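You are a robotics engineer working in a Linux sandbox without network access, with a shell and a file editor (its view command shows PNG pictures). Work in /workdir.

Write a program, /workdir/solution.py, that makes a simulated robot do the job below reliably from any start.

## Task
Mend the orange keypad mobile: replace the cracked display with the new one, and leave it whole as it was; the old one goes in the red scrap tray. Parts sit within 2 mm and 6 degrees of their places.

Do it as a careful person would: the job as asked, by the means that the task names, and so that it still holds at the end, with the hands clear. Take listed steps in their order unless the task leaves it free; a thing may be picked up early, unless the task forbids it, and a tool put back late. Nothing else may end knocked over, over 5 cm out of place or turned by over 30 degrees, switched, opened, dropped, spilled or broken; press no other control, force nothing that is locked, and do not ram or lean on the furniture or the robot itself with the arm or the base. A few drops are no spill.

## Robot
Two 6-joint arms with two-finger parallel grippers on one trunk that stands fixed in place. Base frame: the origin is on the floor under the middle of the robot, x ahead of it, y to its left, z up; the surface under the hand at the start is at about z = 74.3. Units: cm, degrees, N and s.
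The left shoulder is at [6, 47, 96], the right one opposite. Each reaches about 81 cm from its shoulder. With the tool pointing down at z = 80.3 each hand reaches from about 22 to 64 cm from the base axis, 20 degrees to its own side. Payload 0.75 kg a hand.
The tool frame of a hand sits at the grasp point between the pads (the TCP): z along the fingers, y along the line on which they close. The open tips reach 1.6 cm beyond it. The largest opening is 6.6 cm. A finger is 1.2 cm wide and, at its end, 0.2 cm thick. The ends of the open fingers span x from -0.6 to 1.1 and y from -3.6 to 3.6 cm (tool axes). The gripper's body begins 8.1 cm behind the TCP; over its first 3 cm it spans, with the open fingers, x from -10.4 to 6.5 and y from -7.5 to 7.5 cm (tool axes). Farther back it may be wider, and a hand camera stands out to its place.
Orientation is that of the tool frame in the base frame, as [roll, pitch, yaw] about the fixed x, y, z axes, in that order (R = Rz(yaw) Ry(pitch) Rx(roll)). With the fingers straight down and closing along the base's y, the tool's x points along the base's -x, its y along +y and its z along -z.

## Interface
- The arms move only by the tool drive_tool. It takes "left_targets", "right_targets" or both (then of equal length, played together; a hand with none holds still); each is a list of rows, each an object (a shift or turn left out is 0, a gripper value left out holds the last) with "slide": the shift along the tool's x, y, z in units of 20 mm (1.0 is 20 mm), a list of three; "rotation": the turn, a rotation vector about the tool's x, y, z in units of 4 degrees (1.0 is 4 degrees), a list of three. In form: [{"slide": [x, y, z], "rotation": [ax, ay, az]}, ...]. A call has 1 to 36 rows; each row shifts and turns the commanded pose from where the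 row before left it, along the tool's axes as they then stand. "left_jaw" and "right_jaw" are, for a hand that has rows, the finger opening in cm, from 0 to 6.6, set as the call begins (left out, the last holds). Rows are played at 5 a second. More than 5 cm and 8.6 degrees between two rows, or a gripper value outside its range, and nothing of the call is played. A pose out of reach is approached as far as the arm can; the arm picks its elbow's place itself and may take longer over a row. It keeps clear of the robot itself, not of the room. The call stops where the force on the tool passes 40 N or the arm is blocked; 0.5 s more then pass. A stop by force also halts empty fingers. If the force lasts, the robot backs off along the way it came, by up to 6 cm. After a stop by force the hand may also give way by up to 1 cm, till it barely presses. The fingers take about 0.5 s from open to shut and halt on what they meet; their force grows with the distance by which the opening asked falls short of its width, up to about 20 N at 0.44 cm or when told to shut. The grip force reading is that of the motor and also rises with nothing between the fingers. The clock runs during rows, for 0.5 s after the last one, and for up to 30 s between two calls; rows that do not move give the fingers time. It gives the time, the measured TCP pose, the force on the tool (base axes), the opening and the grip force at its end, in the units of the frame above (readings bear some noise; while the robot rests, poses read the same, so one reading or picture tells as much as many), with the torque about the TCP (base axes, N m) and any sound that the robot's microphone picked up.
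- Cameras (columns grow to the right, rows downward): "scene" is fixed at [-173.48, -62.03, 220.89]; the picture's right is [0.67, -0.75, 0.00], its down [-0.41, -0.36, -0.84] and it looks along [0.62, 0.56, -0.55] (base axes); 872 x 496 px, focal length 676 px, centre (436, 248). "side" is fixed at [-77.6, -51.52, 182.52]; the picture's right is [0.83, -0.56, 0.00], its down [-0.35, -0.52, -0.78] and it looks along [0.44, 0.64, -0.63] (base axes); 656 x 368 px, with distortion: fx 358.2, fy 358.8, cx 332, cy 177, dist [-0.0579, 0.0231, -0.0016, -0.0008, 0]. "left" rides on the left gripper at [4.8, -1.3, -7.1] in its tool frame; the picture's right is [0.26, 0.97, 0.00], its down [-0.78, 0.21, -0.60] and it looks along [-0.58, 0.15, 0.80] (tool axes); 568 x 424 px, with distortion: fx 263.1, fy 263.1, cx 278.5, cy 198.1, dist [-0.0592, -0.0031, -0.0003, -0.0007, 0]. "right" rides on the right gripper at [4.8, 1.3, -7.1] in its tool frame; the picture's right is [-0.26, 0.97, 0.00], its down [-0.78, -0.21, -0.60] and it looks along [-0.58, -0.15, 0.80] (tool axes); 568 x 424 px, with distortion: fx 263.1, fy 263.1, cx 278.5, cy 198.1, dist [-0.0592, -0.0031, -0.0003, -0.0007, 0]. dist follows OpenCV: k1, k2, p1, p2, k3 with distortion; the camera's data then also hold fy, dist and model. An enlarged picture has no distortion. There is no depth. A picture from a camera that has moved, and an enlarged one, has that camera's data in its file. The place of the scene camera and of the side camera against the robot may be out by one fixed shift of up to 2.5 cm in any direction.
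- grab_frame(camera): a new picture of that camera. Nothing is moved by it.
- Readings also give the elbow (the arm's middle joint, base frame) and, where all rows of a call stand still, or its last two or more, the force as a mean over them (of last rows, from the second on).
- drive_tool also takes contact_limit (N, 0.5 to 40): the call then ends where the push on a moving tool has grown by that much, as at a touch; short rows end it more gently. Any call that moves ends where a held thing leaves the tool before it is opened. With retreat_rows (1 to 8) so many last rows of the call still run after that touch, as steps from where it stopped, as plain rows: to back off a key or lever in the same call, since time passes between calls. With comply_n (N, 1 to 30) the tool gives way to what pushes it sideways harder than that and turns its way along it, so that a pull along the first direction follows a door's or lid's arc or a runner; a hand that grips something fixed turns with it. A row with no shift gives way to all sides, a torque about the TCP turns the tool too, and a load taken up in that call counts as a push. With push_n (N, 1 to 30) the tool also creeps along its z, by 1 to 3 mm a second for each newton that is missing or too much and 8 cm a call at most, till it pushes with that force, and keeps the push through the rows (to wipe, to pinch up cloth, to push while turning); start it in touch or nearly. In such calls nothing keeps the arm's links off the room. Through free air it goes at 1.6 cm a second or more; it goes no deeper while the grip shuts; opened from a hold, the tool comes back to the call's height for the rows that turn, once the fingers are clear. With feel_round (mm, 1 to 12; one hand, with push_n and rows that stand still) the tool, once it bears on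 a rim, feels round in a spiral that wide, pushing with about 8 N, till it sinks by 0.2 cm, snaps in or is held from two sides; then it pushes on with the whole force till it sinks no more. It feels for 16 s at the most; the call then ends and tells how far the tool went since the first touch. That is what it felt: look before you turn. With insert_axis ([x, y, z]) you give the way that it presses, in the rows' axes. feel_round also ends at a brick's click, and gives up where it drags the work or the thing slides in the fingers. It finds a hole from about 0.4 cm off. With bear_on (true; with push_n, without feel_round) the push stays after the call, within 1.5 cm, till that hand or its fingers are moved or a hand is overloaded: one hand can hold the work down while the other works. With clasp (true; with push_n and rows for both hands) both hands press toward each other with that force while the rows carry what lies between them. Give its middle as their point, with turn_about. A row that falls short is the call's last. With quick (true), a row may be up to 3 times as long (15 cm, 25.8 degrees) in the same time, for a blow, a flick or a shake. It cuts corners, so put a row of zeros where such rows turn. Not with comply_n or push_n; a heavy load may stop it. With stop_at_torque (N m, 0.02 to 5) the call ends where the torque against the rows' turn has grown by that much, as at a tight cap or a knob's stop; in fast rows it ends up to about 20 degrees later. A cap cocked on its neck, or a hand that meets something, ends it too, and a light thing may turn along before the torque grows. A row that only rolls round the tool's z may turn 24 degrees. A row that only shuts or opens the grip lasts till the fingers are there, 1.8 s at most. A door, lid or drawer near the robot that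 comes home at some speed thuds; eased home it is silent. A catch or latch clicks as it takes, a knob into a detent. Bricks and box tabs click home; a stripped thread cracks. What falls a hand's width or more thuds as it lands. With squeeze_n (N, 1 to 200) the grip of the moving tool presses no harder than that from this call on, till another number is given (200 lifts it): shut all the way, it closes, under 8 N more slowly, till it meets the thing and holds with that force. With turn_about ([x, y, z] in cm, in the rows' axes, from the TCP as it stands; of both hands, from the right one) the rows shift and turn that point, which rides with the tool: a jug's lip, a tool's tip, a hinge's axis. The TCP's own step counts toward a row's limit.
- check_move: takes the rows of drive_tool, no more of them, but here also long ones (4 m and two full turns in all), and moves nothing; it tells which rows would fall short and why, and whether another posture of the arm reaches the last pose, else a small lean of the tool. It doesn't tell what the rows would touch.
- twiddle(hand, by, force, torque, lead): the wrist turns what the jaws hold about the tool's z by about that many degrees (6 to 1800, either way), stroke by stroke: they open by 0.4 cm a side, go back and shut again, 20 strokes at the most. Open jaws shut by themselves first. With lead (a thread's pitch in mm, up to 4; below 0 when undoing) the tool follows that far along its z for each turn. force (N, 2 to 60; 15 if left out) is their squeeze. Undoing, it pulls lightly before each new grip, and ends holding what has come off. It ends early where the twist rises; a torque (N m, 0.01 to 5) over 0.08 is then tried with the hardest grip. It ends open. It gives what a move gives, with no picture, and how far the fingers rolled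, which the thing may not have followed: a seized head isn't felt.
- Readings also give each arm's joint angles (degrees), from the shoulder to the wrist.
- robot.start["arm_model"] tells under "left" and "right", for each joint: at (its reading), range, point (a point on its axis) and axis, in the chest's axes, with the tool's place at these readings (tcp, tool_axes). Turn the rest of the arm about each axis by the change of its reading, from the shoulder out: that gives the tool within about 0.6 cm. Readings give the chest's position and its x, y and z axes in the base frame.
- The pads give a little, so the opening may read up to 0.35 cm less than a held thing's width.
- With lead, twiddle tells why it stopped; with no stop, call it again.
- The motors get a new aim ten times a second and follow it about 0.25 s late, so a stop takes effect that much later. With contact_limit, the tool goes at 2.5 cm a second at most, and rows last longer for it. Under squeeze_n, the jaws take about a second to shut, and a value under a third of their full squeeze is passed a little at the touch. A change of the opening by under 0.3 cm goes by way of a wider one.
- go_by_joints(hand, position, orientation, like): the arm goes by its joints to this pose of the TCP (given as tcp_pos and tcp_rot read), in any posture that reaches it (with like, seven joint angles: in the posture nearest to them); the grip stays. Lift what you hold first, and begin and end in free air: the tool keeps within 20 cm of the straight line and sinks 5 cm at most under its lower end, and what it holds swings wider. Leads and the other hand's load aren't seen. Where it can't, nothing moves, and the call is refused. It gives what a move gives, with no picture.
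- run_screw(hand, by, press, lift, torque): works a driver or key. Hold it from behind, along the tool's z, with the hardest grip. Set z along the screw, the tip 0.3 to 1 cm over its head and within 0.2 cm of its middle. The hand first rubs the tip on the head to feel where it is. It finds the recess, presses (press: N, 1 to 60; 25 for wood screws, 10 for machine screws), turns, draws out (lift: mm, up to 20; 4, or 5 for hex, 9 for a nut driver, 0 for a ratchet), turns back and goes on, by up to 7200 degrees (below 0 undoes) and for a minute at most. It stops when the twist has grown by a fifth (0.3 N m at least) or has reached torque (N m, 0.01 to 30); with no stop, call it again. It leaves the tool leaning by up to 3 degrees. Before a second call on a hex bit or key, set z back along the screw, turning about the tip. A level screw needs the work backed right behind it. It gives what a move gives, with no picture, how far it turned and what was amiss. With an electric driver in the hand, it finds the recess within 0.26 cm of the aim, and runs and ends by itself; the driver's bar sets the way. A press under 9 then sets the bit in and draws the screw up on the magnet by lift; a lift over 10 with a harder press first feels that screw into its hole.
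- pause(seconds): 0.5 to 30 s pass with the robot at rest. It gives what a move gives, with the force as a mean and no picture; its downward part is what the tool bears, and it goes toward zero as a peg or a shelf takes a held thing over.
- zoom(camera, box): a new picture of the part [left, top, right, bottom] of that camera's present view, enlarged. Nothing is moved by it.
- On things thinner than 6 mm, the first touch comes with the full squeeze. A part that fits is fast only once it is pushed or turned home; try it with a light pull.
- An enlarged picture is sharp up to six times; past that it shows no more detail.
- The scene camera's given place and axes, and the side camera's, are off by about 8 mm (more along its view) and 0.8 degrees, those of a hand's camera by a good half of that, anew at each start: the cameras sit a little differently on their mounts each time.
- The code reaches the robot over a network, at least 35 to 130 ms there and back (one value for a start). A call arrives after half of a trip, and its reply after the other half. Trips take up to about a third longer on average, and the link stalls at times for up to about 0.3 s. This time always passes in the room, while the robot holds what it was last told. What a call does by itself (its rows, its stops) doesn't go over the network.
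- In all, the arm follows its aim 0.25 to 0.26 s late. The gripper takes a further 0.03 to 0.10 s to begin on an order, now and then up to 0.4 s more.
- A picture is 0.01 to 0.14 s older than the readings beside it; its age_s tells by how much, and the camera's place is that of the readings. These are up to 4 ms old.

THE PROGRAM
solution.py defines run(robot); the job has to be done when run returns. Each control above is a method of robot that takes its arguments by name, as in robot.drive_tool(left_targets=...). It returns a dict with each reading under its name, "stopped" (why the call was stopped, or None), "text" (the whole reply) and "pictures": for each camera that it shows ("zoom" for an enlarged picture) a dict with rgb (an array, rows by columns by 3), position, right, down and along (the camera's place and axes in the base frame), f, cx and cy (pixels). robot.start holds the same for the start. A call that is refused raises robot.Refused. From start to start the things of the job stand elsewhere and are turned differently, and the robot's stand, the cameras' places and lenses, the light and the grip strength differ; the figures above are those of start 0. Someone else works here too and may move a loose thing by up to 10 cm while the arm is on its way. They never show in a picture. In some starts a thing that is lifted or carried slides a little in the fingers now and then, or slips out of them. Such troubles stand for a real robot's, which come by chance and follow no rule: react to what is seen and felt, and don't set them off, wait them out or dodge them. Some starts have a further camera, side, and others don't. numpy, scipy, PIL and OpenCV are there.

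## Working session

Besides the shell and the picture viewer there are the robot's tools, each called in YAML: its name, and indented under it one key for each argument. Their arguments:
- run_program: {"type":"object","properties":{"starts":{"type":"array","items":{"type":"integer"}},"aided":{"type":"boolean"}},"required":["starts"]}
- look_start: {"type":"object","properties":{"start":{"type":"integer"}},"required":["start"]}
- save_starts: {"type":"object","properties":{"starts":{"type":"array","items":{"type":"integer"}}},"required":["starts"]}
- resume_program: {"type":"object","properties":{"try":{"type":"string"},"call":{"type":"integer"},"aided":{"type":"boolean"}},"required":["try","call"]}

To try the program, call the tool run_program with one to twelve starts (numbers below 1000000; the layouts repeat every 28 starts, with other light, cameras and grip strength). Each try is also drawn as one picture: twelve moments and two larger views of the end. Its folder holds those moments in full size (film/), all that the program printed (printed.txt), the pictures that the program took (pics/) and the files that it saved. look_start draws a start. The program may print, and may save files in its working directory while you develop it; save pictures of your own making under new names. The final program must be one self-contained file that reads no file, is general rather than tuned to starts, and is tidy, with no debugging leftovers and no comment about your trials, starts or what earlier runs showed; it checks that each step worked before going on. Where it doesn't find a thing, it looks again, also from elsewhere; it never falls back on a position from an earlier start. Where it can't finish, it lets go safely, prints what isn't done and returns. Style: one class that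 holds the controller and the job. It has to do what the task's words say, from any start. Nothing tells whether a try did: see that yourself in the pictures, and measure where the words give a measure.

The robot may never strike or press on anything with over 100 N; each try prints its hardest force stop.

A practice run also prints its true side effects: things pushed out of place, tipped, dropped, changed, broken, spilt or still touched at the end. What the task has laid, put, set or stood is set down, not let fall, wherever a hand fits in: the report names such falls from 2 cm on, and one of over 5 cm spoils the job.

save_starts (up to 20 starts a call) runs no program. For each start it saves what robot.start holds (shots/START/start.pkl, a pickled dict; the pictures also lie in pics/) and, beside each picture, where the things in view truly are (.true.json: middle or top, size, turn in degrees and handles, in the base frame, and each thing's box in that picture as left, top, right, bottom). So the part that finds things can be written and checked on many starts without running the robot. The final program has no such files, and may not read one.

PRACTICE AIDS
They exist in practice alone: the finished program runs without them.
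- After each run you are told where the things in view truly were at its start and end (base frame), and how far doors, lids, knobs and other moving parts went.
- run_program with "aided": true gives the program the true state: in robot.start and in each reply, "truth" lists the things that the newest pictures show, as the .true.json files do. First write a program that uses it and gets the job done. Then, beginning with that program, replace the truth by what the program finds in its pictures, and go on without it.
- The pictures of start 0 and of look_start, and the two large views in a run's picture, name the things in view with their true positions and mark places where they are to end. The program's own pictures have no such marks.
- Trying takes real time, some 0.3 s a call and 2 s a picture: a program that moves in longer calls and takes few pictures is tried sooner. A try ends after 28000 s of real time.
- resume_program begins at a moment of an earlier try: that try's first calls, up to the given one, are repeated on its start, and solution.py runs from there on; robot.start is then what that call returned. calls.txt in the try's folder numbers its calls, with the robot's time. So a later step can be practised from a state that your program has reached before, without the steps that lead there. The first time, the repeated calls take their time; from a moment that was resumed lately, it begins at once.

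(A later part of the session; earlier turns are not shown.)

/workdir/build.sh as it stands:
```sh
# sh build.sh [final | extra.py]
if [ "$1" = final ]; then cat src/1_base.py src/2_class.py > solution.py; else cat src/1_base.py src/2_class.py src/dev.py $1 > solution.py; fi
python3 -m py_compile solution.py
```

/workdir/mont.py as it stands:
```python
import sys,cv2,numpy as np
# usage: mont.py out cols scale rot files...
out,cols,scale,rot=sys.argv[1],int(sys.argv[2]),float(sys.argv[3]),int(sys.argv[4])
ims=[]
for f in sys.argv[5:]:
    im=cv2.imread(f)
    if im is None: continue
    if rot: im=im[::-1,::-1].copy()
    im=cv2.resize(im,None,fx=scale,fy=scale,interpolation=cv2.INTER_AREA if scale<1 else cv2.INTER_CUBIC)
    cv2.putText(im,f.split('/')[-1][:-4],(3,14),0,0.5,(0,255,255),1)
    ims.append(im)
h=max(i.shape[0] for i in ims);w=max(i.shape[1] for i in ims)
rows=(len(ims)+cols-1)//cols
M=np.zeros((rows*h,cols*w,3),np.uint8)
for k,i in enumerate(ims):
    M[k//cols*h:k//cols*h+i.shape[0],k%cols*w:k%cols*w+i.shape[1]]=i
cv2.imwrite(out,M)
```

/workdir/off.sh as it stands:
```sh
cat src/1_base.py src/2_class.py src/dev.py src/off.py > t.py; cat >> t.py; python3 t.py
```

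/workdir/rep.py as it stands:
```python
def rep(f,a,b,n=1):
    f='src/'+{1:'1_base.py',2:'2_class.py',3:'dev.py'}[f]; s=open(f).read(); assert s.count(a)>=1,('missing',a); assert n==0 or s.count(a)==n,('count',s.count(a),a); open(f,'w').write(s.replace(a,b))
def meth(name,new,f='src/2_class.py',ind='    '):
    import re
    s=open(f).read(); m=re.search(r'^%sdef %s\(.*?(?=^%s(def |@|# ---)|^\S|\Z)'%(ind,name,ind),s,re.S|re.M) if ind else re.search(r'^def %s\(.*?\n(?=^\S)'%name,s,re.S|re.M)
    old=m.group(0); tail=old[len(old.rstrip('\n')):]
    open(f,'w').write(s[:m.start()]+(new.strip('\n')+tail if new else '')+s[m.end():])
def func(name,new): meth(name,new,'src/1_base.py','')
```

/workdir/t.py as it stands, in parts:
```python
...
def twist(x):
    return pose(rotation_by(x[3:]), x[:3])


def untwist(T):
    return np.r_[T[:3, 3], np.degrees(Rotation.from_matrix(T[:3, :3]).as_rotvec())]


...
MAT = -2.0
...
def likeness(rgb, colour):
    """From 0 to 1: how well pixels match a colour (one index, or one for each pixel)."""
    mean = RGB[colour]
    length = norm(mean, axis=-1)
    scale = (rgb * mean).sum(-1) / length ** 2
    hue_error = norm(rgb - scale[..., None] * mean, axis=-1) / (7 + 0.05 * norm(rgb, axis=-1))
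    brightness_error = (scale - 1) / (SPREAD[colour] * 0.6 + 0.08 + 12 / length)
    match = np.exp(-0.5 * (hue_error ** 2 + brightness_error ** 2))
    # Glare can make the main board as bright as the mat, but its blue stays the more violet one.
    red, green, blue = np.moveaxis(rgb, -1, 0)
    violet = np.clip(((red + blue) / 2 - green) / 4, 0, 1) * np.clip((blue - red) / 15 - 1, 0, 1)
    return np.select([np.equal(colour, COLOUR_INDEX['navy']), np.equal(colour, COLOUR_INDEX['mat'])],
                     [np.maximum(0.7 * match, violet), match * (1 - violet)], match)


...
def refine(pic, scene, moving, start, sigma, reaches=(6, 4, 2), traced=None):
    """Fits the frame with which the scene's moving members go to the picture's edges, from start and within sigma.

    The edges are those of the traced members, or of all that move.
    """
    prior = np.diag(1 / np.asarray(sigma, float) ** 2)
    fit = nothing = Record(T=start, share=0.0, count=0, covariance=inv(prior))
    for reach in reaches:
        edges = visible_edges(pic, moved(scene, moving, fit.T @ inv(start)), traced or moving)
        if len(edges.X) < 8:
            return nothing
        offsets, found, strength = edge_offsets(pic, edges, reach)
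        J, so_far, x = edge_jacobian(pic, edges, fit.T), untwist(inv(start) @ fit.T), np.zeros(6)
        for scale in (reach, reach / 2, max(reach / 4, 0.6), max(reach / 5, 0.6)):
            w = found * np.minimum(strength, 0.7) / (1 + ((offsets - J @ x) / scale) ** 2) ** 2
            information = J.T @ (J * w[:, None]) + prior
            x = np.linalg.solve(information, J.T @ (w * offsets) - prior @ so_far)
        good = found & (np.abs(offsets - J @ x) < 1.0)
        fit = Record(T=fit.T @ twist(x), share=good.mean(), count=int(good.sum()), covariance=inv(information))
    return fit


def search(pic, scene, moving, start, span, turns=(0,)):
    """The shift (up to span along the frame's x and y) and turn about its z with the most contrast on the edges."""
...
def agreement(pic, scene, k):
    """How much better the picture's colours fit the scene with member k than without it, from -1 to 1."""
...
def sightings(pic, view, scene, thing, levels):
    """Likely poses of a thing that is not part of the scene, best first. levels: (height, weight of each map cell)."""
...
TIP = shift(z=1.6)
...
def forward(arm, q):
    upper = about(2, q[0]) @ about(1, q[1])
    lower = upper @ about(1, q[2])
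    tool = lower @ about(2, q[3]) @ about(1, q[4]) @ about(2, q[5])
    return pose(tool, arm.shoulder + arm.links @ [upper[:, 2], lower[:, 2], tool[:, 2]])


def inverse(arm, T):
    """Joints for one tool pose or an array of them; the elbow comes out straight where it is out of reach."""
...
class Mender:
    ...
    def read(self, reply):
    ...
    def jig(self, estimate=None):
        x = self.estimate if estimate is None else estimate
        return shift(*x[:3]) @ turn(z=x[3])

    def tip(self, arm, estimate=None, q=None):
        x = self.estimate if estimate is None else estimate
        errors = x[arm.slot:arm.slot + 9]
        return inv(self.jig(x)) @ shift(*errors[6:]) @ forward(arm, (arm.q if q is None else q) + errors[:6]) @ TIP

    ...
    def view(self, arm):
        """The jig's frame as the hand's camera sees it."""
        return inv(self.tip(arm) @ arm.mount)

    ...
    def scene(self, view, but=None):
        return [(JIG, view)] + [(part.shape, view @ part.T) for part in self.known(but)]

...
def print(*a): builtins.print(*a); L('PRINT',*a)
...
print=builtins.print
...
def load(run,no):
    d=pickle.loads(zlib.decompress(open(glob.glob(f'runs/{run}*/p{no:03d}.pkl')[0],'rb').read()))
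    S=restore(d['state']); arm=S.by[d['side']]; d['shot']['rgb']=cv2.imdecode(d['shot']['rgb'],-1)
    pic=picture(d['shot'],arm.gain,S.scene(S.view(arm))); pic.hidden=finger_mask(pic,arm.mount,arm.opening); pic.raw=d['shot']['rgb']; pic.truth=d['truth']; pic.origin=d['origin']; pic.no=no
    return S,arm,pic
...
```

```bash
cd /workdir && python3 - <<'E'
from rep import *
rep(1,"match = np.exp(-0.5 * (hue_error ** 2 + brightness_error ** 2))","match = 1 / (1 + ((hue_error ** 2 + brightness_error ** 2) / 3) ** 2)")
rep(1,"[np.maximum(0.7 * match, violet), match * (1 - violet)], match)","[np.maximum(0.6 * match, violet), match * (1 - violet)], match).astype(np.float32)")
E
sh off.sh <<'E'
import re
for d in sorted(glob.glob('runs/03[01]*')):
    run=d[5:]
    nos=sorted({int(m[1]) for l in open(d+'/log.txt') for m in [re.search(r'p(\d+) see board ok',l)] if m})
    if '11' in run: nos+=[51,52]
    out=[]
    for no in nos:
        S,arm,pic=load(run,no); b=S.parts['board']; view=S.view(arm)
        sc=S.scene(view,but=b)+[(b.shape,view@b.T)]
        out.append(f'{no}{b.place[0]}:{agreement(pic,sc,len(sc)-1):.2f}')
    print(run,*out)
for no in range(53,60):
    S,arm,pic=load('031_start11',no); b=S.parts['board']; view=S.view(arm)
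    print(no,[untwist(T).round(1) for T in sightings(pic,view,S.scene(view),b,[(MAT,1-S.off_mat*.5)])])
E
python3 mont.py m.png 3 1 0 runs/031_start11/v04[357]fix.jpg runs/031_start11/v05[037]fix.jpg; cat runs/03[01]*/log.txt | grep ' fix ' | sed 's/[][]/ /g' | awk '{d=sqrt($7^2+$8^2); if ($4=="FAILED"||d>0.3) print}' | sed 's/  */ /g' | grep -v -e '^ p[1-9] ' | head -60
```

```text
030_start0 41s:0.78 42h:0.70 44h:0.81 45m:0.87 60m:0.78 61h:0.80 62h:0.78 63h:0.82 64h:0.81 65h:0.75 66h:0.71 67h:0.71 68h:0.69 69h:0.67 70h:0.73 71l:0.78
031_start11 41s:0.84 42h:0.79 44l:0.91 46l:0.57 48l:0.79 49h:0.66 51h:0.88 52m:0.84
031_start16 41s:0.72 42h:0.76 44h:0.77 45m:0.77 59m:0.79 60h:0.73 62h:0.78 63h:0.79 64h:0.78 65l:0.67
031_start3 41s:0.79 42h:0.76 44h:0.84 45m:0.85 58m:0.65 60m:0.73 61h:0.83 63h:0.74 64h:0.75 65l:0.80
031_start5 40s:0.62 41h:0.59 43h:0.80 44m:0.80 67m:0.87 68h:0.76 70h:0.58 71h:0.53 72l:0.62
53 [array([  0.8, -15.5,  -2. ,   0. ,   0. ,   0. ])]
54 [array([  0.2, -15.5,  -2. ,   0. ,   0. ,   0. ])]
55 [array([  0.2, -15.5,  -2. ,   0. ,   0. ,   0. ])]
56 [array([  0. , -15.2,  -2. ,   0. ,   0. ,   0. ])]
57 [array([  0.8, -15.5,  -2. ,   0. ,   0. ,   0. ]), array([  1. , -13.8,  -2. ,   0. ,   0. , 150. ])]
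58 [array([  0., -15.,  -2.,   0.,   0.,   0.])]
59 [array([  0.2, -15.5,  -2. ,   0. ,   0. ,   0. ]), array([  0., -17.,  -2.,   0.,   0.,  40.])]
 p23 fix l FAILED 24/29 jump 0. 0. 0. 0. 0. 0. tip 9.67 -8.11 0.06 
 p26 fix r ok 381/487 jump -0.57 0. 0.03 0.6 -0.1 -0.19 tip 2.66 -0.18 3.76 
 p43 fix l FAILED 0/0 jump 0. 0. 0. 0. 0. 0. tip -2.85 -16.31 -0.15 
 p48 fix r FAILED 0/0 jump 0. 0. 0. 0. 0. 0. tip 20.13 -6.18 1.35 
 p51 fix r FAILED 14/14 jump 0. 0. 0. 0. 0. 0. tip 15.5 5.83 1.26 
 p59 fix r FAILED 0/0 jump 0. 0. 0. 0. 0. 0. tip -2.48 -16.71 1.28 
 p99 fix l FAILED 48/48 jump 0. 0. 0. 0. 0. 0. tip -0.21 -0.05 2.97 
 p100 fix l FAILED 42/43 jump 0. 0. 0. 0. 0. 0. tip -0.21 -0.05 2.97 
 p102 fix l ok 168/179 jump -0.34 0.01 0.01 0.03 0.44 -0.08 tip -0.43 -0.02 3.77 
 p45 fix r ok 730/804 jump 0.44 0.28 -0.04 0.04 -0.31 0.21 tip 2.28 -3.76 4.75 
 p47 fix r ok 707/777 jump 0.37 -0.43 -0.06 -0.83 -0.25 -0.22 tip 2.3 -5.02 4.59 
 p50 fix r ok 38/48 jump 0.46 0.04 0.05 0.18 -0.44 -0.5 tip 1.85 -15.62 1.02 
 p53 fix r ok 382/481 jump -0.43 0.06 -0.04 -0.41 0.5 0.79 tip 2.12 -17.17 9.18 
 p57 fix r ok 157/161 jump -0.49 0.22 0.1 0.2 0.6 -0.08 tip 13.28 -7.28 15.09 
 p62 fix r FAILED 0/4 jump 0. 0. 0. 0. 0. 0. tip 15.11 -8.39 9.07 
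 p74 fix r FAILED 1/14 jump 0. 0. 0. 0. 0. 0. tip 14.82 -8.18 9.2 
 p86 fix r FAILED 0/6 jump 0. 0. 0. 0. 0. 0. tip 15.08 -8.38 9.28 
 p98 fix r FAILED 0/10 jump 0. 0. 0. 0. 0. 0. tip 14.88 -8.36 9.28 
 p110 fix r FAILED 0/13 jump 0. 0. 0. 0. 0. 0. tip 14.81 -8.52 9.37 
 p122 fix r FAILED 1/12 jump 0. 0. 0. 0. 0. 0. tip 14.83 -8.36 9.23 
 p134 fix r FAILED 0/9 jump 0. 0. 0. 0. 0. 0. tip 14.95 -8.25 9.16 
 p15 fix r ok 600/602 jump 0.57 0.01 -0.1 0.1 0.14 0.07 tip 4.54 3.46 11.74 
 p16 fix r ok 625/659 jump -0.58 0. 0.06 -0.24 -0.21 0.04 tip -0.49 0.06 3.74 
 p18 fix r FAILED 27/70 jump 0. 0. 0. 0. 0. 0. tip 0.84 -8.92 0.04 
 p23 fix r FAILED 18/38 jump 0. 0. 0. 0. 0. 0. tip -9.82 -8.01 0.42 
 p38 fix r FAILED 0/0 jump 0. 0. 0. 0. 0. 0. tip 3.95 -16.27 -0.16 
 p43 fix r FAILED 0/0 jump 0. 0. 0. 0. 0. 0. tip 19.41 -15.03 -0.25 
 p48 fix r FAILED 0/0 jump 0. 0. 0. 0. 0. 0. tip 20.34 -6.01 1.76 
 p58 fix r FAILED 0/0 jump 0. 0. 0. 0. 0. 0. tip 19.37 -15.16 1.12 
 p66 fix r FAILED 0/0 jump 0. 0. 0. 0. 0. 0. tip 3.96 -16.48 1.55 
 p95 fix r FAILED 45/110 jump 0. 0. 0. 0. 0. 0. tip 0.89 -8.96 1.04 
 p20 fix l ok 219/347 jump -0.62 -0.02 0.03 -0.18 0.56 0.03 tip -3.42 0.04 3.57 
 p25 fix l ok 428/765 jump 0.63 0.15 0.11 0.37 -0.4 0.15 tip 1.6 0.15 3.55 
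 p43 fix l FAILED 0/0 jump 0. 0. 0. 0. 0. 0. tip -1.12 -16.3 -0.4 
 p48 fix l FAILED 0/46 jump 0. 0. 0. 0. 0. 0. tip 20.2 -12.97 1.28 
 p51 fix l ok 270/296 jump -0.55 0.01 0.02 -0.55 0.31 0.53 tip 8.51 -8.15 1.45 
 p57 fix l FAILED 1/21 jump 0. 0. 0. 0. 0. 0. tip -1.26 -16.34 1.25 
 p59 fix l ok 47/50 jump 0.42 0.15 -0.09 0.28 -0.18 -0.32 tip -1.31 -16.01 1.38 
 p62 fix l ok 259/345 jump 0.27 -0.17 0.15 -0.28 -0.02 0.34 tip 1.45 -4.62 2.4 
 p66 fix l ok 272/375 jump -0.61 0.04 0.03 -0.31 0.37 -0.03 tip -5.19 -8.87 1.57 
 p73 fix l ok 197/229 jump 0.63 0.05 0.06 -0.16 -0.61 0.5 tip 11.95 4.06 2.14 
 p11 fix r ok 346/363 jump 0.46 -0.1 0.17 0.48 -0.15 0.24 tip 22.1 -13.78 15.39 
 p17 fix l FAILED 1/70 jump 0. 0. 0. 0. 0. 0. tip -3.84 -8.85 -0.35 
 p22 fix l FAILED 0/0 jump 0. 0. 0. 0. 0. 0. tip 9.02 -15.54 -0.03 
 p37 fix l FAILED 0/0 jump 0. 0. 0. 0. 0. 0. tip -2.82 -16.22 0.05 
 p47 fix l FAILED 0/0 jump 0. 0. 0. 0. 0. 0. tip 19.05 -13.22 1.31 
 p50 fix r FAILED 0/0 jump 0. 0. 0. 0. 0. 0. tip 18.84 0.03 1.78 
 p52 fix r FAILED 0/0 jump 0. 0. 0. 0. 0. 0. tip 18.76 0.24 2.14 
 p55 fix r ok 84/90 jump -0.42 0.02 0.03 0.02 0.35 -0.19 tip 8.56 -8.05 -0.31 
 p73 fix l FAILED 0/0 jump 0. 0. 0. 0. 0. 0. tip -2.97 -16.51 1.55 
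 p94 fix l FAILED 0/0 jump 0. 0. 0. 0. 0. 0. tip 9.29 -15.65 1.8 
 p104 fix l ok 0/0 jump 0.03 0.3 0.02 0.44 -0. -0.04 tip 0.31 0.35 3.04 
 p105 fix l ok 26/46 jump 0.02 -0.31 -0.06 -0.39 -0.05 0.19 tip -0.02 -0.3 2. 
```

View /workdir/m.png

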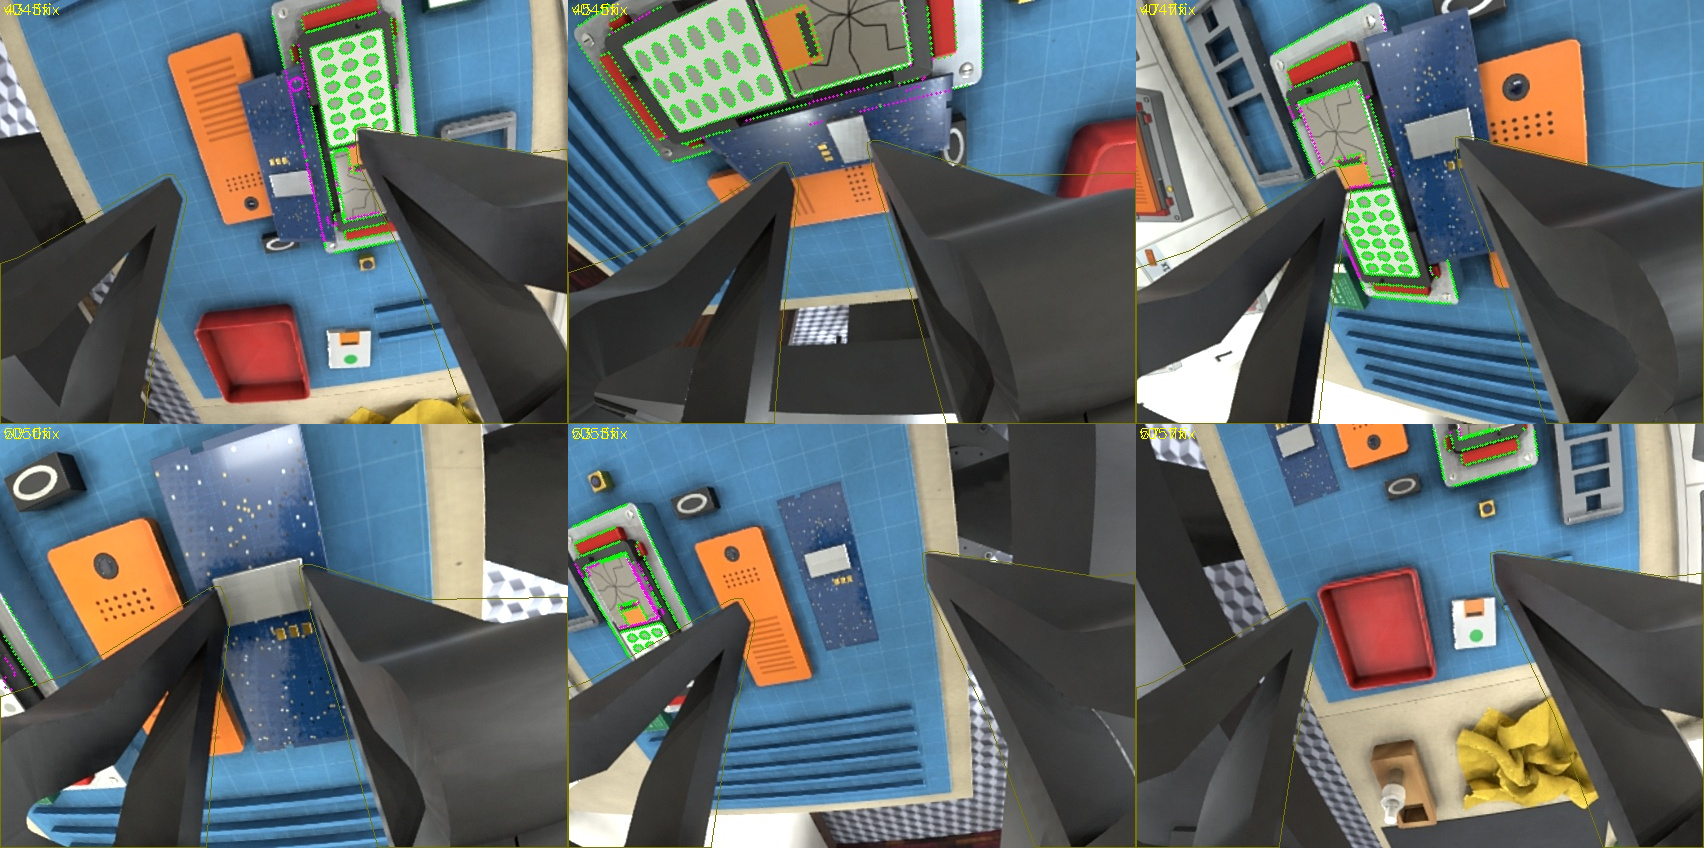

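```bash
cd /workdir && cat runs/03[01]*/log.txt | grep -E '^== pick|grasp off' | sed 's/  */ /g' | awk '/^==/{p=$3" "$5" "$11; next}{printf "%s |", p; for(i=6;i<=NF-2;i++) printf " %s",$i; print ""}' | sed 's/[][]//g' | awk '{printf "%s %s %s x%s y%s z%s; ", $1,substr($2,1,1),substr($3,1,1),$5,$6,$7; if(NR%4==0) print ""}'
sh off.sh <<'E'
import re
# absolute waist-like error at every good fix, against the direction of the last waist motion
for run in ('031_start3','031_start16'):
    log=open(f'runs/{run}/log.txt').read()
    rows=[]
    for m in re.finditer(r'p(\d+) fix (\w) ok (\d+)/(\d+)',log):
        no=int(m[1])
        if int(m[3])<150 or no<8: continue
        try: S,arm,pic=load(run,no); S2,_,_=load(run,no+1)
        except Exception: continue
        a2=S2.by[arm.side]
        T=S2.jig()@S2.tip(a2,q=arm.q); R=forward(arm,arm.q)@TIP
        d=T[:3,3]-R[:3,3]; r=R[:2,3]-arm.shoulder[:2]; tang=np.array([-r[1],r[0]])/norm(r)
        rows.append((arm.side[0],no,arm.q[0],np.degrees(d[:2]@tang/norm(r)),inverse(arm,arm.aim)[0]-arm.q[0],arm.q[3],arm.q[5]))
    print(run); print('; '.join('%s%d q%.1f e%.2f ld%.2f'%r[:5] for r in rows))
E
```

```text
cover s l x0. y-0.02 z0.05; battery s l x-0.04 y-0.03 z0.01; speaker s r x-0.1 y-0.02 z0.07; camera s r x0.04 y-0.01 z0.01; 
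frame s l x0.07 y-0.02 z0.04; board s l x0.16 y-0.02 z-0.04; old s r x-0.12 y-0.01 z0.04; new l r x-0.06 y-0.01 z0.13; 
board m r x-0.07 y0.06 z0.11; frame m l x0.09 y-0.01 z-0.01; camera m r x0.05 y-0.03 z0.1; speaker m r x-0.04 y0. z0.14; 
battery m l x-0.05 y-0.03 z0.01; cover m l x-0.01 y-0.02 z0.01; cover s l x-0.03 y-0.02 z0.06; battery s l x-0.09 y-0.02 z-0.05; 
speaker s r x0.05 y-0.01 z0.13; camera s r x0.03 y-0.03 z0.05; frame s r x-0.03 y-0.02 z0.24; board s r x-0.02 y-0.01 z0.02; 
board l r x-0.07 y0.01 z0.01; cover s r x0. y-0.01 z0.09; battery s r x0.05 y-0.04 z-0.03; speaker s r x0.05 y-0.01 z0.05; 
camera s r x-0.03 y-0.04 z-0.; frame s r x-0.17 y-0.01 z0.18; board s r x-0. y-0.02 z-0.04; old s r x-0.01 y0.02 z-0.2; 
new l r x-0.02 y-0.01 z-0.02; board m r x0.05 y-0.04 z-0.11; frame m r x0.05 y-0.01 z0.12; camera m r x-0.05 y-0.04 z0.06; 
speaker m r x0.04 y0.01 z0.2; battery m r x-0.04 y-0.02 z-0.06; cover m r x0.05 y-0.01 z0.01; cover s l x0.01 y-0.02 z0.15; 
battery s l x0.01 y0.01 z-0.02; speaker s l x0.1 y-0.04 z-0.09; camera s l x-0.06 y-0.03 z-0.04; frame s l x-0. y-0.02 z-0.16; 
board s l x-0. y-0.02 z-0.06; old s l x-0.1 y-0.01 z-0.05; new l l x-0.1 y0.01 z-0.09; board m l x0.01 y0. z0.01; 
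frame m l x-0.01 y0. z0.11; camera m l x-0.1 y-0.04 z0.02; speaker m l x-0.09 y-0. z0.04; battery m l x-0.05 y-0.03 z-0.11; 
cover m l x-0.01 y-0.02 z0.04; cover s l x0.03 y-0. z0.07; battery s l x0.05 y-0.02 z0.07; speaker s l x-0.04 y-0.03 z-0.03; 
camera s l x0.05 y-0.01 z0.03; frame s l x0.01 y-0.01 z0.09; board s l x-0.04 y0.01 z-0.02; old s l x0.15 y0.01 z-0.04; 
new l r x-0. y0. z0.16; new m l x0.04 y0. z-0.05; board m l x-0.03 y0. z0.03; frame m l x-0. y-0.01 z0.05; 
camera m l x-0.08 y-0.02 z0.1; speaker m l x-0.05 y-0.03 z-0.1; battery m l x-0.07 y-0.01 z0.09; cover m l x-0.08 y-0. z0.1; 
031_start3
r8 q35.8 e-0.10 ld-0.09; r12 q59.1 e-0.32 ld-0.20; l13 q-25.9 e-0.10 ld-0.12; l14 q-16.6 e-0.32 ld-0.02; l15 q-34.9 e-0.42 ld0.08; l17 q-31.2 e-0.44 ld0.20; l20 q-42.1 e-0.17 ld-0.12; l25 q-36.1 e-0.40 ld0.04; l26 q-38.1 e-0.39 ld-0.02; l28 q-44.6 e-0.43 ld-0.08; l31 q-39.5 e-0.40 ld0.03; l36 q-34.9 e-0.36 ld0.14; l41 q-36.1 e-0.39 ld0.14; l46 q-37.7 e-0.39 ld-0.10; l51 q-55.8 e-0.23 ld0.07; l54 q-47.2 e-0.09 ld0.11; l55 q-47.5 e-0.15 ld0.03; l56 q-47.4 e-0.09 ld0.05; l62 q-39.9 e-0.33 ld0.12; l63 q-36.2 e-0.37 ld0.11; l64 q-36.5 e-0.37 ld0.15; l65 q-36.5 e-0.36 ld0.02; l66 q-47.9 e-0.08 ld0.12; l69 q-48.5 e-0.12 ld0.25; l71 q-45.0 e-0.07 ld0.02; l72 q-45.0 e-0.06 ld0.05; l73 q-40.9 e-0.35 ld0.03; l78 q-37.6 e-0.24 ld0.04; l79 q-44.5 e-0.39 ld0.21; l82 q-37.9 e-0.32 ld0.20; l83 q-37.9 e-0.33 ld0.05; l84 q-37.9 e-0.35 ld0.07; l85 q-38.0 e-0.33 ld0.04; l86 q-21.1 e-0.37 ld-0.07; l89 q-31.9 e-0.30 ld-0.00; l90 q-31.2 e-0.30 ld-0.05; l91 q-31.2 e-0.33 ld0.03; l92 q-31.3 e-0.42 ld0.13; l95 q-31.9 e-0.41 ld-0.24
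031_start16
r8 q38.6 e-0.51 ld-0.12; r13 q45.2 e-0.54 ld-0.07; r14 q46.8 e-0.39 ld-0.13; r15 q32.4 e-0.97 ld0.07; r16 q38.1 e-0.47 ld0.05; r21 q40.0 e-0.47 ld-0.09; r26 q34.9 e-0.47 ld-0.00; r31 q33.5 e-0.47 ld0.00; r36 q38.0 e-0.46 ld-0.27; r41 q36.7 e-0.48 ld0.03; r46 q35.1 e-0.48 ld-0.02; r54 q35.4 e-0.44 ld-0.04; r55 q35.3 e-0.42 ld0.12; r56 q35.2 e-0.43 ld0.02; r57 q35.2 e-0.46 ld0.01; r61 q39.5 e-0.43 ld0.13; r64 q37.0 e-0.43 ld0.01; r65 q36.9 e-0.47 ld-0.00; r69 q40.5 e-0.46 ld-0.12; r72 q37.5 e-0.45 ld-0.03; r73 q27.5 e-0.50 ld0.24; r78 q34.0 e-0.51 ld-0.07; r82 q34.6 e-0.43 ld0.19; r83 q34.7 e-0.44 ld0.01; r84 q35.3 e-0.46 ld0.02; r88 q39.7 e-0.47 ld0.03
```

```bash
cd /workdir && python3 - <<'E'
from rep import *
rep(1,"""        fit = Record(T=fit.T @ twist(x), share=good.mean(), count=int(good.sum()), covariance=inv(information))""",
"""        fit = Record(T=fit.T @ twist(x), share=good.mean(), count=int(good.sum()),
                     covariance=inv(information - 0.98 * prior))""")
E
sh build.sh
```

```text
(no output)
```

run_program:
  starts: [11,1,2,4,6,7]
  aided: true

```text
start 11: the program ran to its end; ended at 660 s after 584 calls; force stops 0; side effects: none; picture: runs/032_start11/film.png
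truly, at the start (base frame, cm): new display middle [41.4, -22.7, 74.6], turned -97.0 degrees; front shell middle [45.0, -1.0, 76.9], turned -90.0 degrees; grey middle frame middle [45.0, -1.0, 77.3], turned -90.0 degrees; orange back cover middle [45.0, -1.0, 78.2], turned -90.0 degrees; red scrap tray top [32.0, -21.0, 74.7], turned -93.0 degrees; red scrap tray middle [32.0, -21.0, 75.5], turned -93.0 degrees; white spray pump middle [28.5, -39.3, 78.7], turned -90.0 degrees; yellow cloth middle [46.0, -42.5, 75.5]; phone repair leaflet middle [71.3, -6.9, 87.3], turned -87.0 degrees
truly, at the end (base frame, cm): new display middle [42.8, -13.0, 75.1], turned -82.0 degrees; blue main board middle [29.4, -3.9, 74.5], turned -90.0 degrees; green phone battery middle [52.9, 8.0, 74.8], turned -90.0 degrees; black speaker box middle [37.6, -8.5, 74.8], turned -90.0 degrees; camera module middle [44.8, -12.0, 74.8], turned -89.0 degrees; front shell middle [45.0, -1.0, 76.9], turned -90.0 degrees; grey middle frame middle [53.6, -7.7, 75.0], turned -91.0 degrees; orange back cover middle [36.3, 0.7, 74.7], turned -90.0 degrees; cracked display middle [32.4, -20.4, 75.0], turned -93.0 degrees; red scrap tray top [32.3, -21.0, 74.7], turned -93.0 degrees; white spray pump middle [28.5, -39.3, 78.7], turned -90.0 degrees; red scrap tray middle [32.3, -21.0, 75.5], turned -93.0 degrees; yellow cloth middle [46.0, -42.5, 75.5]
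Trying again: the cracked display slipped out of the fingers.
Trying again: a move is out of the right arm's reach.
Backing off: the new display does not lie where it was set down.
Trying again: the fingers do not get to the new display.
Trying again: the fingers do not get to the new display.
Trying again: the fingers do not get to the new display.
Trying again: the fingers do not get to the new display.
Trying again: the fingers do not get to the new display.
Trying again: the fingers do not get to the new display.
Trying again: the fingers do not get to the new display.
Not finished: the fingers do not get to the new display. Not in place: new display, main board, middle frame, camera module, speaker, battery, back cover.

start 1: the program ran to its end; ended at 900 s after 728 calls; force stops 0; side effects: none; picture: runs/032_start1/film.png
truly, at the start (base frame, cm): new display middle [53.0, -8.8, 74.6], turned -72.0 degrees; front shell middle [45.0, 4.0, 76.9], turned -90.0 degrees; grey middle frame middle [45.0, 4.0, 77.3], turned -90.0 degrees; orange back cover middle [45.0, 4.0, 78.2], turned -90.0 degrees; red scrap tray top [32.0, -16.0, 74.7], turned -93.0 degrees; red scrap tray middle [32.0, -16.0, 75.5], turned -93.0 degrees; white spray pump middle [28.5, -34.3, 78.7], turned -90.0 degrees; yellow cloth middle [46.0, -37.5, 75.5]; phone repair leaflet middle [73.6, 2.6, 87.3], turned -81.0 degrees
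truly, at the end (base frame, cm): new display middle [45.0, 0.8, 76.9], turned -90.0 degrees; front shell middle [45.0, 4.0, 76.9], turned -90.0 degrees; grey middle frame middle [45.0, 4.0, 77.3], turned -90.0 degrees; orange back cover middle [45.0, 4.0, 78.2], turned -90.0 degrees; cracked display middle [32.1, -14.4, 75.0], turned -93.0 degrees; red scrap tray top [32.0, -16.0, 74.7], turned -93.0 degrees; white spray pump middle [28.5, -34.3, 78.7], turned -90.0 degrees; yellow cloth middle [46.0, -37.5, 75.5]; red scrap tray middle [32.0, -16.0, 75.5], turned -93.0 degrees
Trying again: the fingers missed the main board.
Trying again: a move is out of the right arm's reach.
Trying again: the main board slipped out of the fingers.
Trying again: the fingers do not get to the main board.
Trying again: the fingers do not get to the main board.
Trying again: a move is out of the right arm's reach.
The new display is in, the phone is closed and the cracked display lies in the tray.

start 2: the program ran to its end; ended at 524 s after 332 calls; force stops 0; side effects: none; picture: runs/032_start2/film.png
truly, at the start (base frame, cm): new display middle [48.3, -10.1, 74.6], turned -93.0 degrees; front shell middle [45.0, 4.0, 76.9], turned -90.0 degrees; grey middle frame middle [45.0, 4.0, 77.3], turned -90.0 degrees; orange back cover middle [45.0, 4.0, 78.2], turned -90.0 degrees; red scrap tray top [32.0, -16.0, 74.7], turned -93.0 degrees; red scrap tray middle [32.0, -16.0, 75.5], turned -93.0 degrees; white spray pump middle [28.5, -34.3, 78.7], turned -90.0 degrees
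truly, at the end (base frame, cm): new display middle [29.1, 7.5, 75.3], turned -89.0 degrees; blue main board middle [29.4, 7.7, 74.5], turned -90.0 degrees; green phone battery middle [36.9, -5.8, 74.8], turned -90.0 degrees; black speaker box middle [31.6, -4.0, 74.8], turned -90.0 degrees; front shell middle [29.1, 10.7, 75.2], turned -89.0 degrees; grey middle frame middle [53.4, 8.6, 75.0], turned -90.0 degrees; orange back cover middle [36.5, 5.4, 74.7], turned -90.0 degrees; cracked display middle [31.9, -16.1, 75.0], turned -93.0 degrees; red scrap tray top [31.9, -16.0, 74.7], turned -93.0 degrees; white spray pump middle [28.5, -34.3, 78.7], turned -90.0 degrees; yellow cloth middle [46.0, -37.5, 75.5]; red scrap tray middle [31.9, -16.0, 75.5], turned -93.0 degrees
Trying again: the new display is not where it was.
Trying again: the main board is not where it was.
Trying again: the main board is not where it was.
Trying again: the main board is not where it was.
Trying again: the main board is not where it was.
Trying again: the main board is not where it was.
Trying again: the main board is not where it was.
Trying again: the main board is not where it was.
Trying again: the main board is not where it was.
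Not finished: the main board is not where it was. Not in place: main board, middle frame, camera module, speaker, battery, back cover.

start 4: the program ran to its end; ended at 600 s after 507 calls; force stops 0; side effects: none; picture: runs/032_start4/film.png
truly, at the start (base frame, cm): new display middle [44.3, -15.7, 75.3], turned -77.0 degrees; front shell middle [45.0, 4.0, 76.9], turned -90.0 degrees; grey middle frame middle [45.0, 4.0, 77.3], turned -90.0 degrees; orange back cover middle [45.0, 4.0, 78.2], turned -90.0 degrees; red scrap tray top [32.0, -16.0, 74.7], turned -93.0 degrees; white spray pump middle [28.5, -34.3, 78.7], turned -90.0 degrees; red scrap tray middle [32.0, -16.0, 75.5], turned -93.0 degrees; yellow cloth middle [46.0, -37.5, 75.5]; phone repair leaflet middle [72.6, 7.2, 87.3], turned -96.0 degrees
truly, at the end (base frame, cm): new display middle [45.0, 0.8, 76.9], turned -90.0 degrees; blue main board middle [45.0, 4.0, 77.4], turned -90.0 degrees; green phone battery middle [45.0, 6.9, 77.8], turned -90.0 degrees; black speaker box middle [45.0, 0.6, 77.8], turned -90.0 degrees; camera module middle [45.0, -1.2, 77.8], turned -90.0 degrees; front shell middle [45.0, 4.0, 76.9], turned -90.0 degrees; grey middle frame middle [45.0, 4.0, 77.3], turned -90.0 degrees; orange back cover middle [45.0, 4.0, 78.2], turned -90.0 degrees; cracked display middle [32.1, -16.0, 75.0], turned -93.0 degrees; red scrap tray top [31.9, -16.0, 74.7], turned -93.0 degrees; white spray pump middle [28.5, -34.3, 78.7], turned -90.0 degrees; yellow cloth middle [46.0, -37.5, 75.5]; red scrap tray middle [31.9, -16.0, 75.5], turned -93.0 degrees
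Trying again: the fingers missed the cracked display.
The new display is in, the phone is closed and the cracked display lies in the tray.

start 6: the program ran to its end; ended at 889 s after 316 calls; force stops 0; side effects: none; picture: runs/032_start6/film.png
truly, at the start (base frame, cm): new display middle [51.0, -4.9, 74.6], turned -113.0 degrees; front shell middle [45.0, 9.0, 76.9], turned -90.0 degrees; grey middle frame middle [45.0, 9.0, 77.3], turned -90.0 degrees; orange back cover middle [45.0, 9.0, 78.2], turned -90.0 degrees; red scrap tray top [32.0, -11.0, 74.7], turned -93.0 degrees; red scrap tray middle [32.0, -11.0, 75.5], turned -93.0 degrees; white spray pump middle [28.5, -29.3, 78.7], turned -90.0 degrees; yellow cloth middle [46.0, -32.5, 75.5]; phone repair leaflet middle [71.7, 3.3, 87.3], turned -87.0 degrees
truly, at the end (base frame, cm): new display middle [51.0, -4.9, 74.6], turned -113.0 degrees; front shell middle [45.0, 9.0, 76.9], turned -90.0 degrees; grey middle frame middle [45.0, 9.0, 77.3], turned -90.0 degrees; orange back cover middle [45.0, 9.0, 78.2], turned -90.0 degrees; red scrap tray top [32.0, -11.0, 74.7], turned -93.0 degrees; white spray pump middle [28.5, -29.3, 78.7], turned -90.0 degrees; yellow cloth middle [46.0, -32.5, 75.5]; red scrap tray middle [32.0, -11.0, 75.5], turned -93.0 degrees
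Trying again: the back cover is not to be seen in the phone.
Trying again: the back cover is nowhere to be seen.
Trying again: the back cover is not where it was.
Trying again: the back cover is nowhere to be seen.
Trying again: the back cover is nowhere to be seen.
Trying again: the back cover is nowhere to be seen.
Trying again: the back cover is nowhere to be seen.
Trying again: the back cover is nowhere to be seen.
Trying again: the back cover is nowhere to be seen.
Not finished: the back cover is nowhere to be seen. Not in place: cracked display, new display, back cover.

start 7: the program ran to its end; ended at 731 s after 607 calls; force stops 0; side effects: none; picture: runs/032_start7/film.png
truly, at the start (base frame, cm): new display middle [50.7, -11.9, 75.1], turned -94.0 degrees; front shell middle [45.0, 4.0, 76.9], turned -90.0 degrees; grey middle frame middle [45.0, 4.0, 77.3], turned -90.0 degrees; orange back cover middle [45.0, 4.0, 78.2], turned -90.0 degrees; red scrap tray top [37.6, -14.2, 74.7], turned 88.0 degrees; red scrap tray middle [37.6, -14.2, 75.5], turned 88.0 degrees; white spray pump middle [28.5, -34.3, 78.7], turned -90.0 degrees
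truly, at the end (base frame, cm): new display middle [45.0, 0.8, 76.9], turned -90.0 degrees; blue main board middle [45.0, 4.0, 77.4], turned -90.0 degrees; green phone battery middle [44.9, 6.9, 77.8], turned -90.0 degrees; black speaker box middle [45.0, 0.6, 77.8], turned -90.0 degrees; camera module middle [45.0, -1.2, 77.8], turned -90.0 degrees; front shell middle [45.0, 4.0, 76.9], turned -90.0 degrees; grey middle frame middle [45.0, 4.0, 77.3], turned -90.0 degrees; orange back cover middle [37.5, 4.2, 74.7], turned -90.0 degrees; cracked display middle [37.6, -14.1, 75.0], turned -92.0 degrees; red scrap tray top [37.5, -14.2, 74.7], turned 88.0 degrees; white spray pump middle [28.5, -34.3, 78.7], turned -90.0 degrees; yellow cloth middle [46.0, -37.5, 75.5]; red scrap tray middle [37.5, -14.2, 75.5], turned 88.0 degrees
Trying again: the fingers missed the cracked display.
Trying again: a move is out of the right arm's reach.
Trying again: the back cover cannot be taken as it seems to lie.
Trying again: the back cover cannot be taken as it seems to lie.
Trying again: the back cover cannot be taken as it seems to lie.
Trying again: the back cover cannot be taken as it seems to lie.
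Trying again: the back cover cannot be taken as it seems to lie.
Trying again: the back cover cannot be taken as it seems to lie.
Trying again: the back cover cannot be taken as it seems to lie.
Not finished: the back cover cannot be taken as it seems to lie. Not in place: back cover.
```

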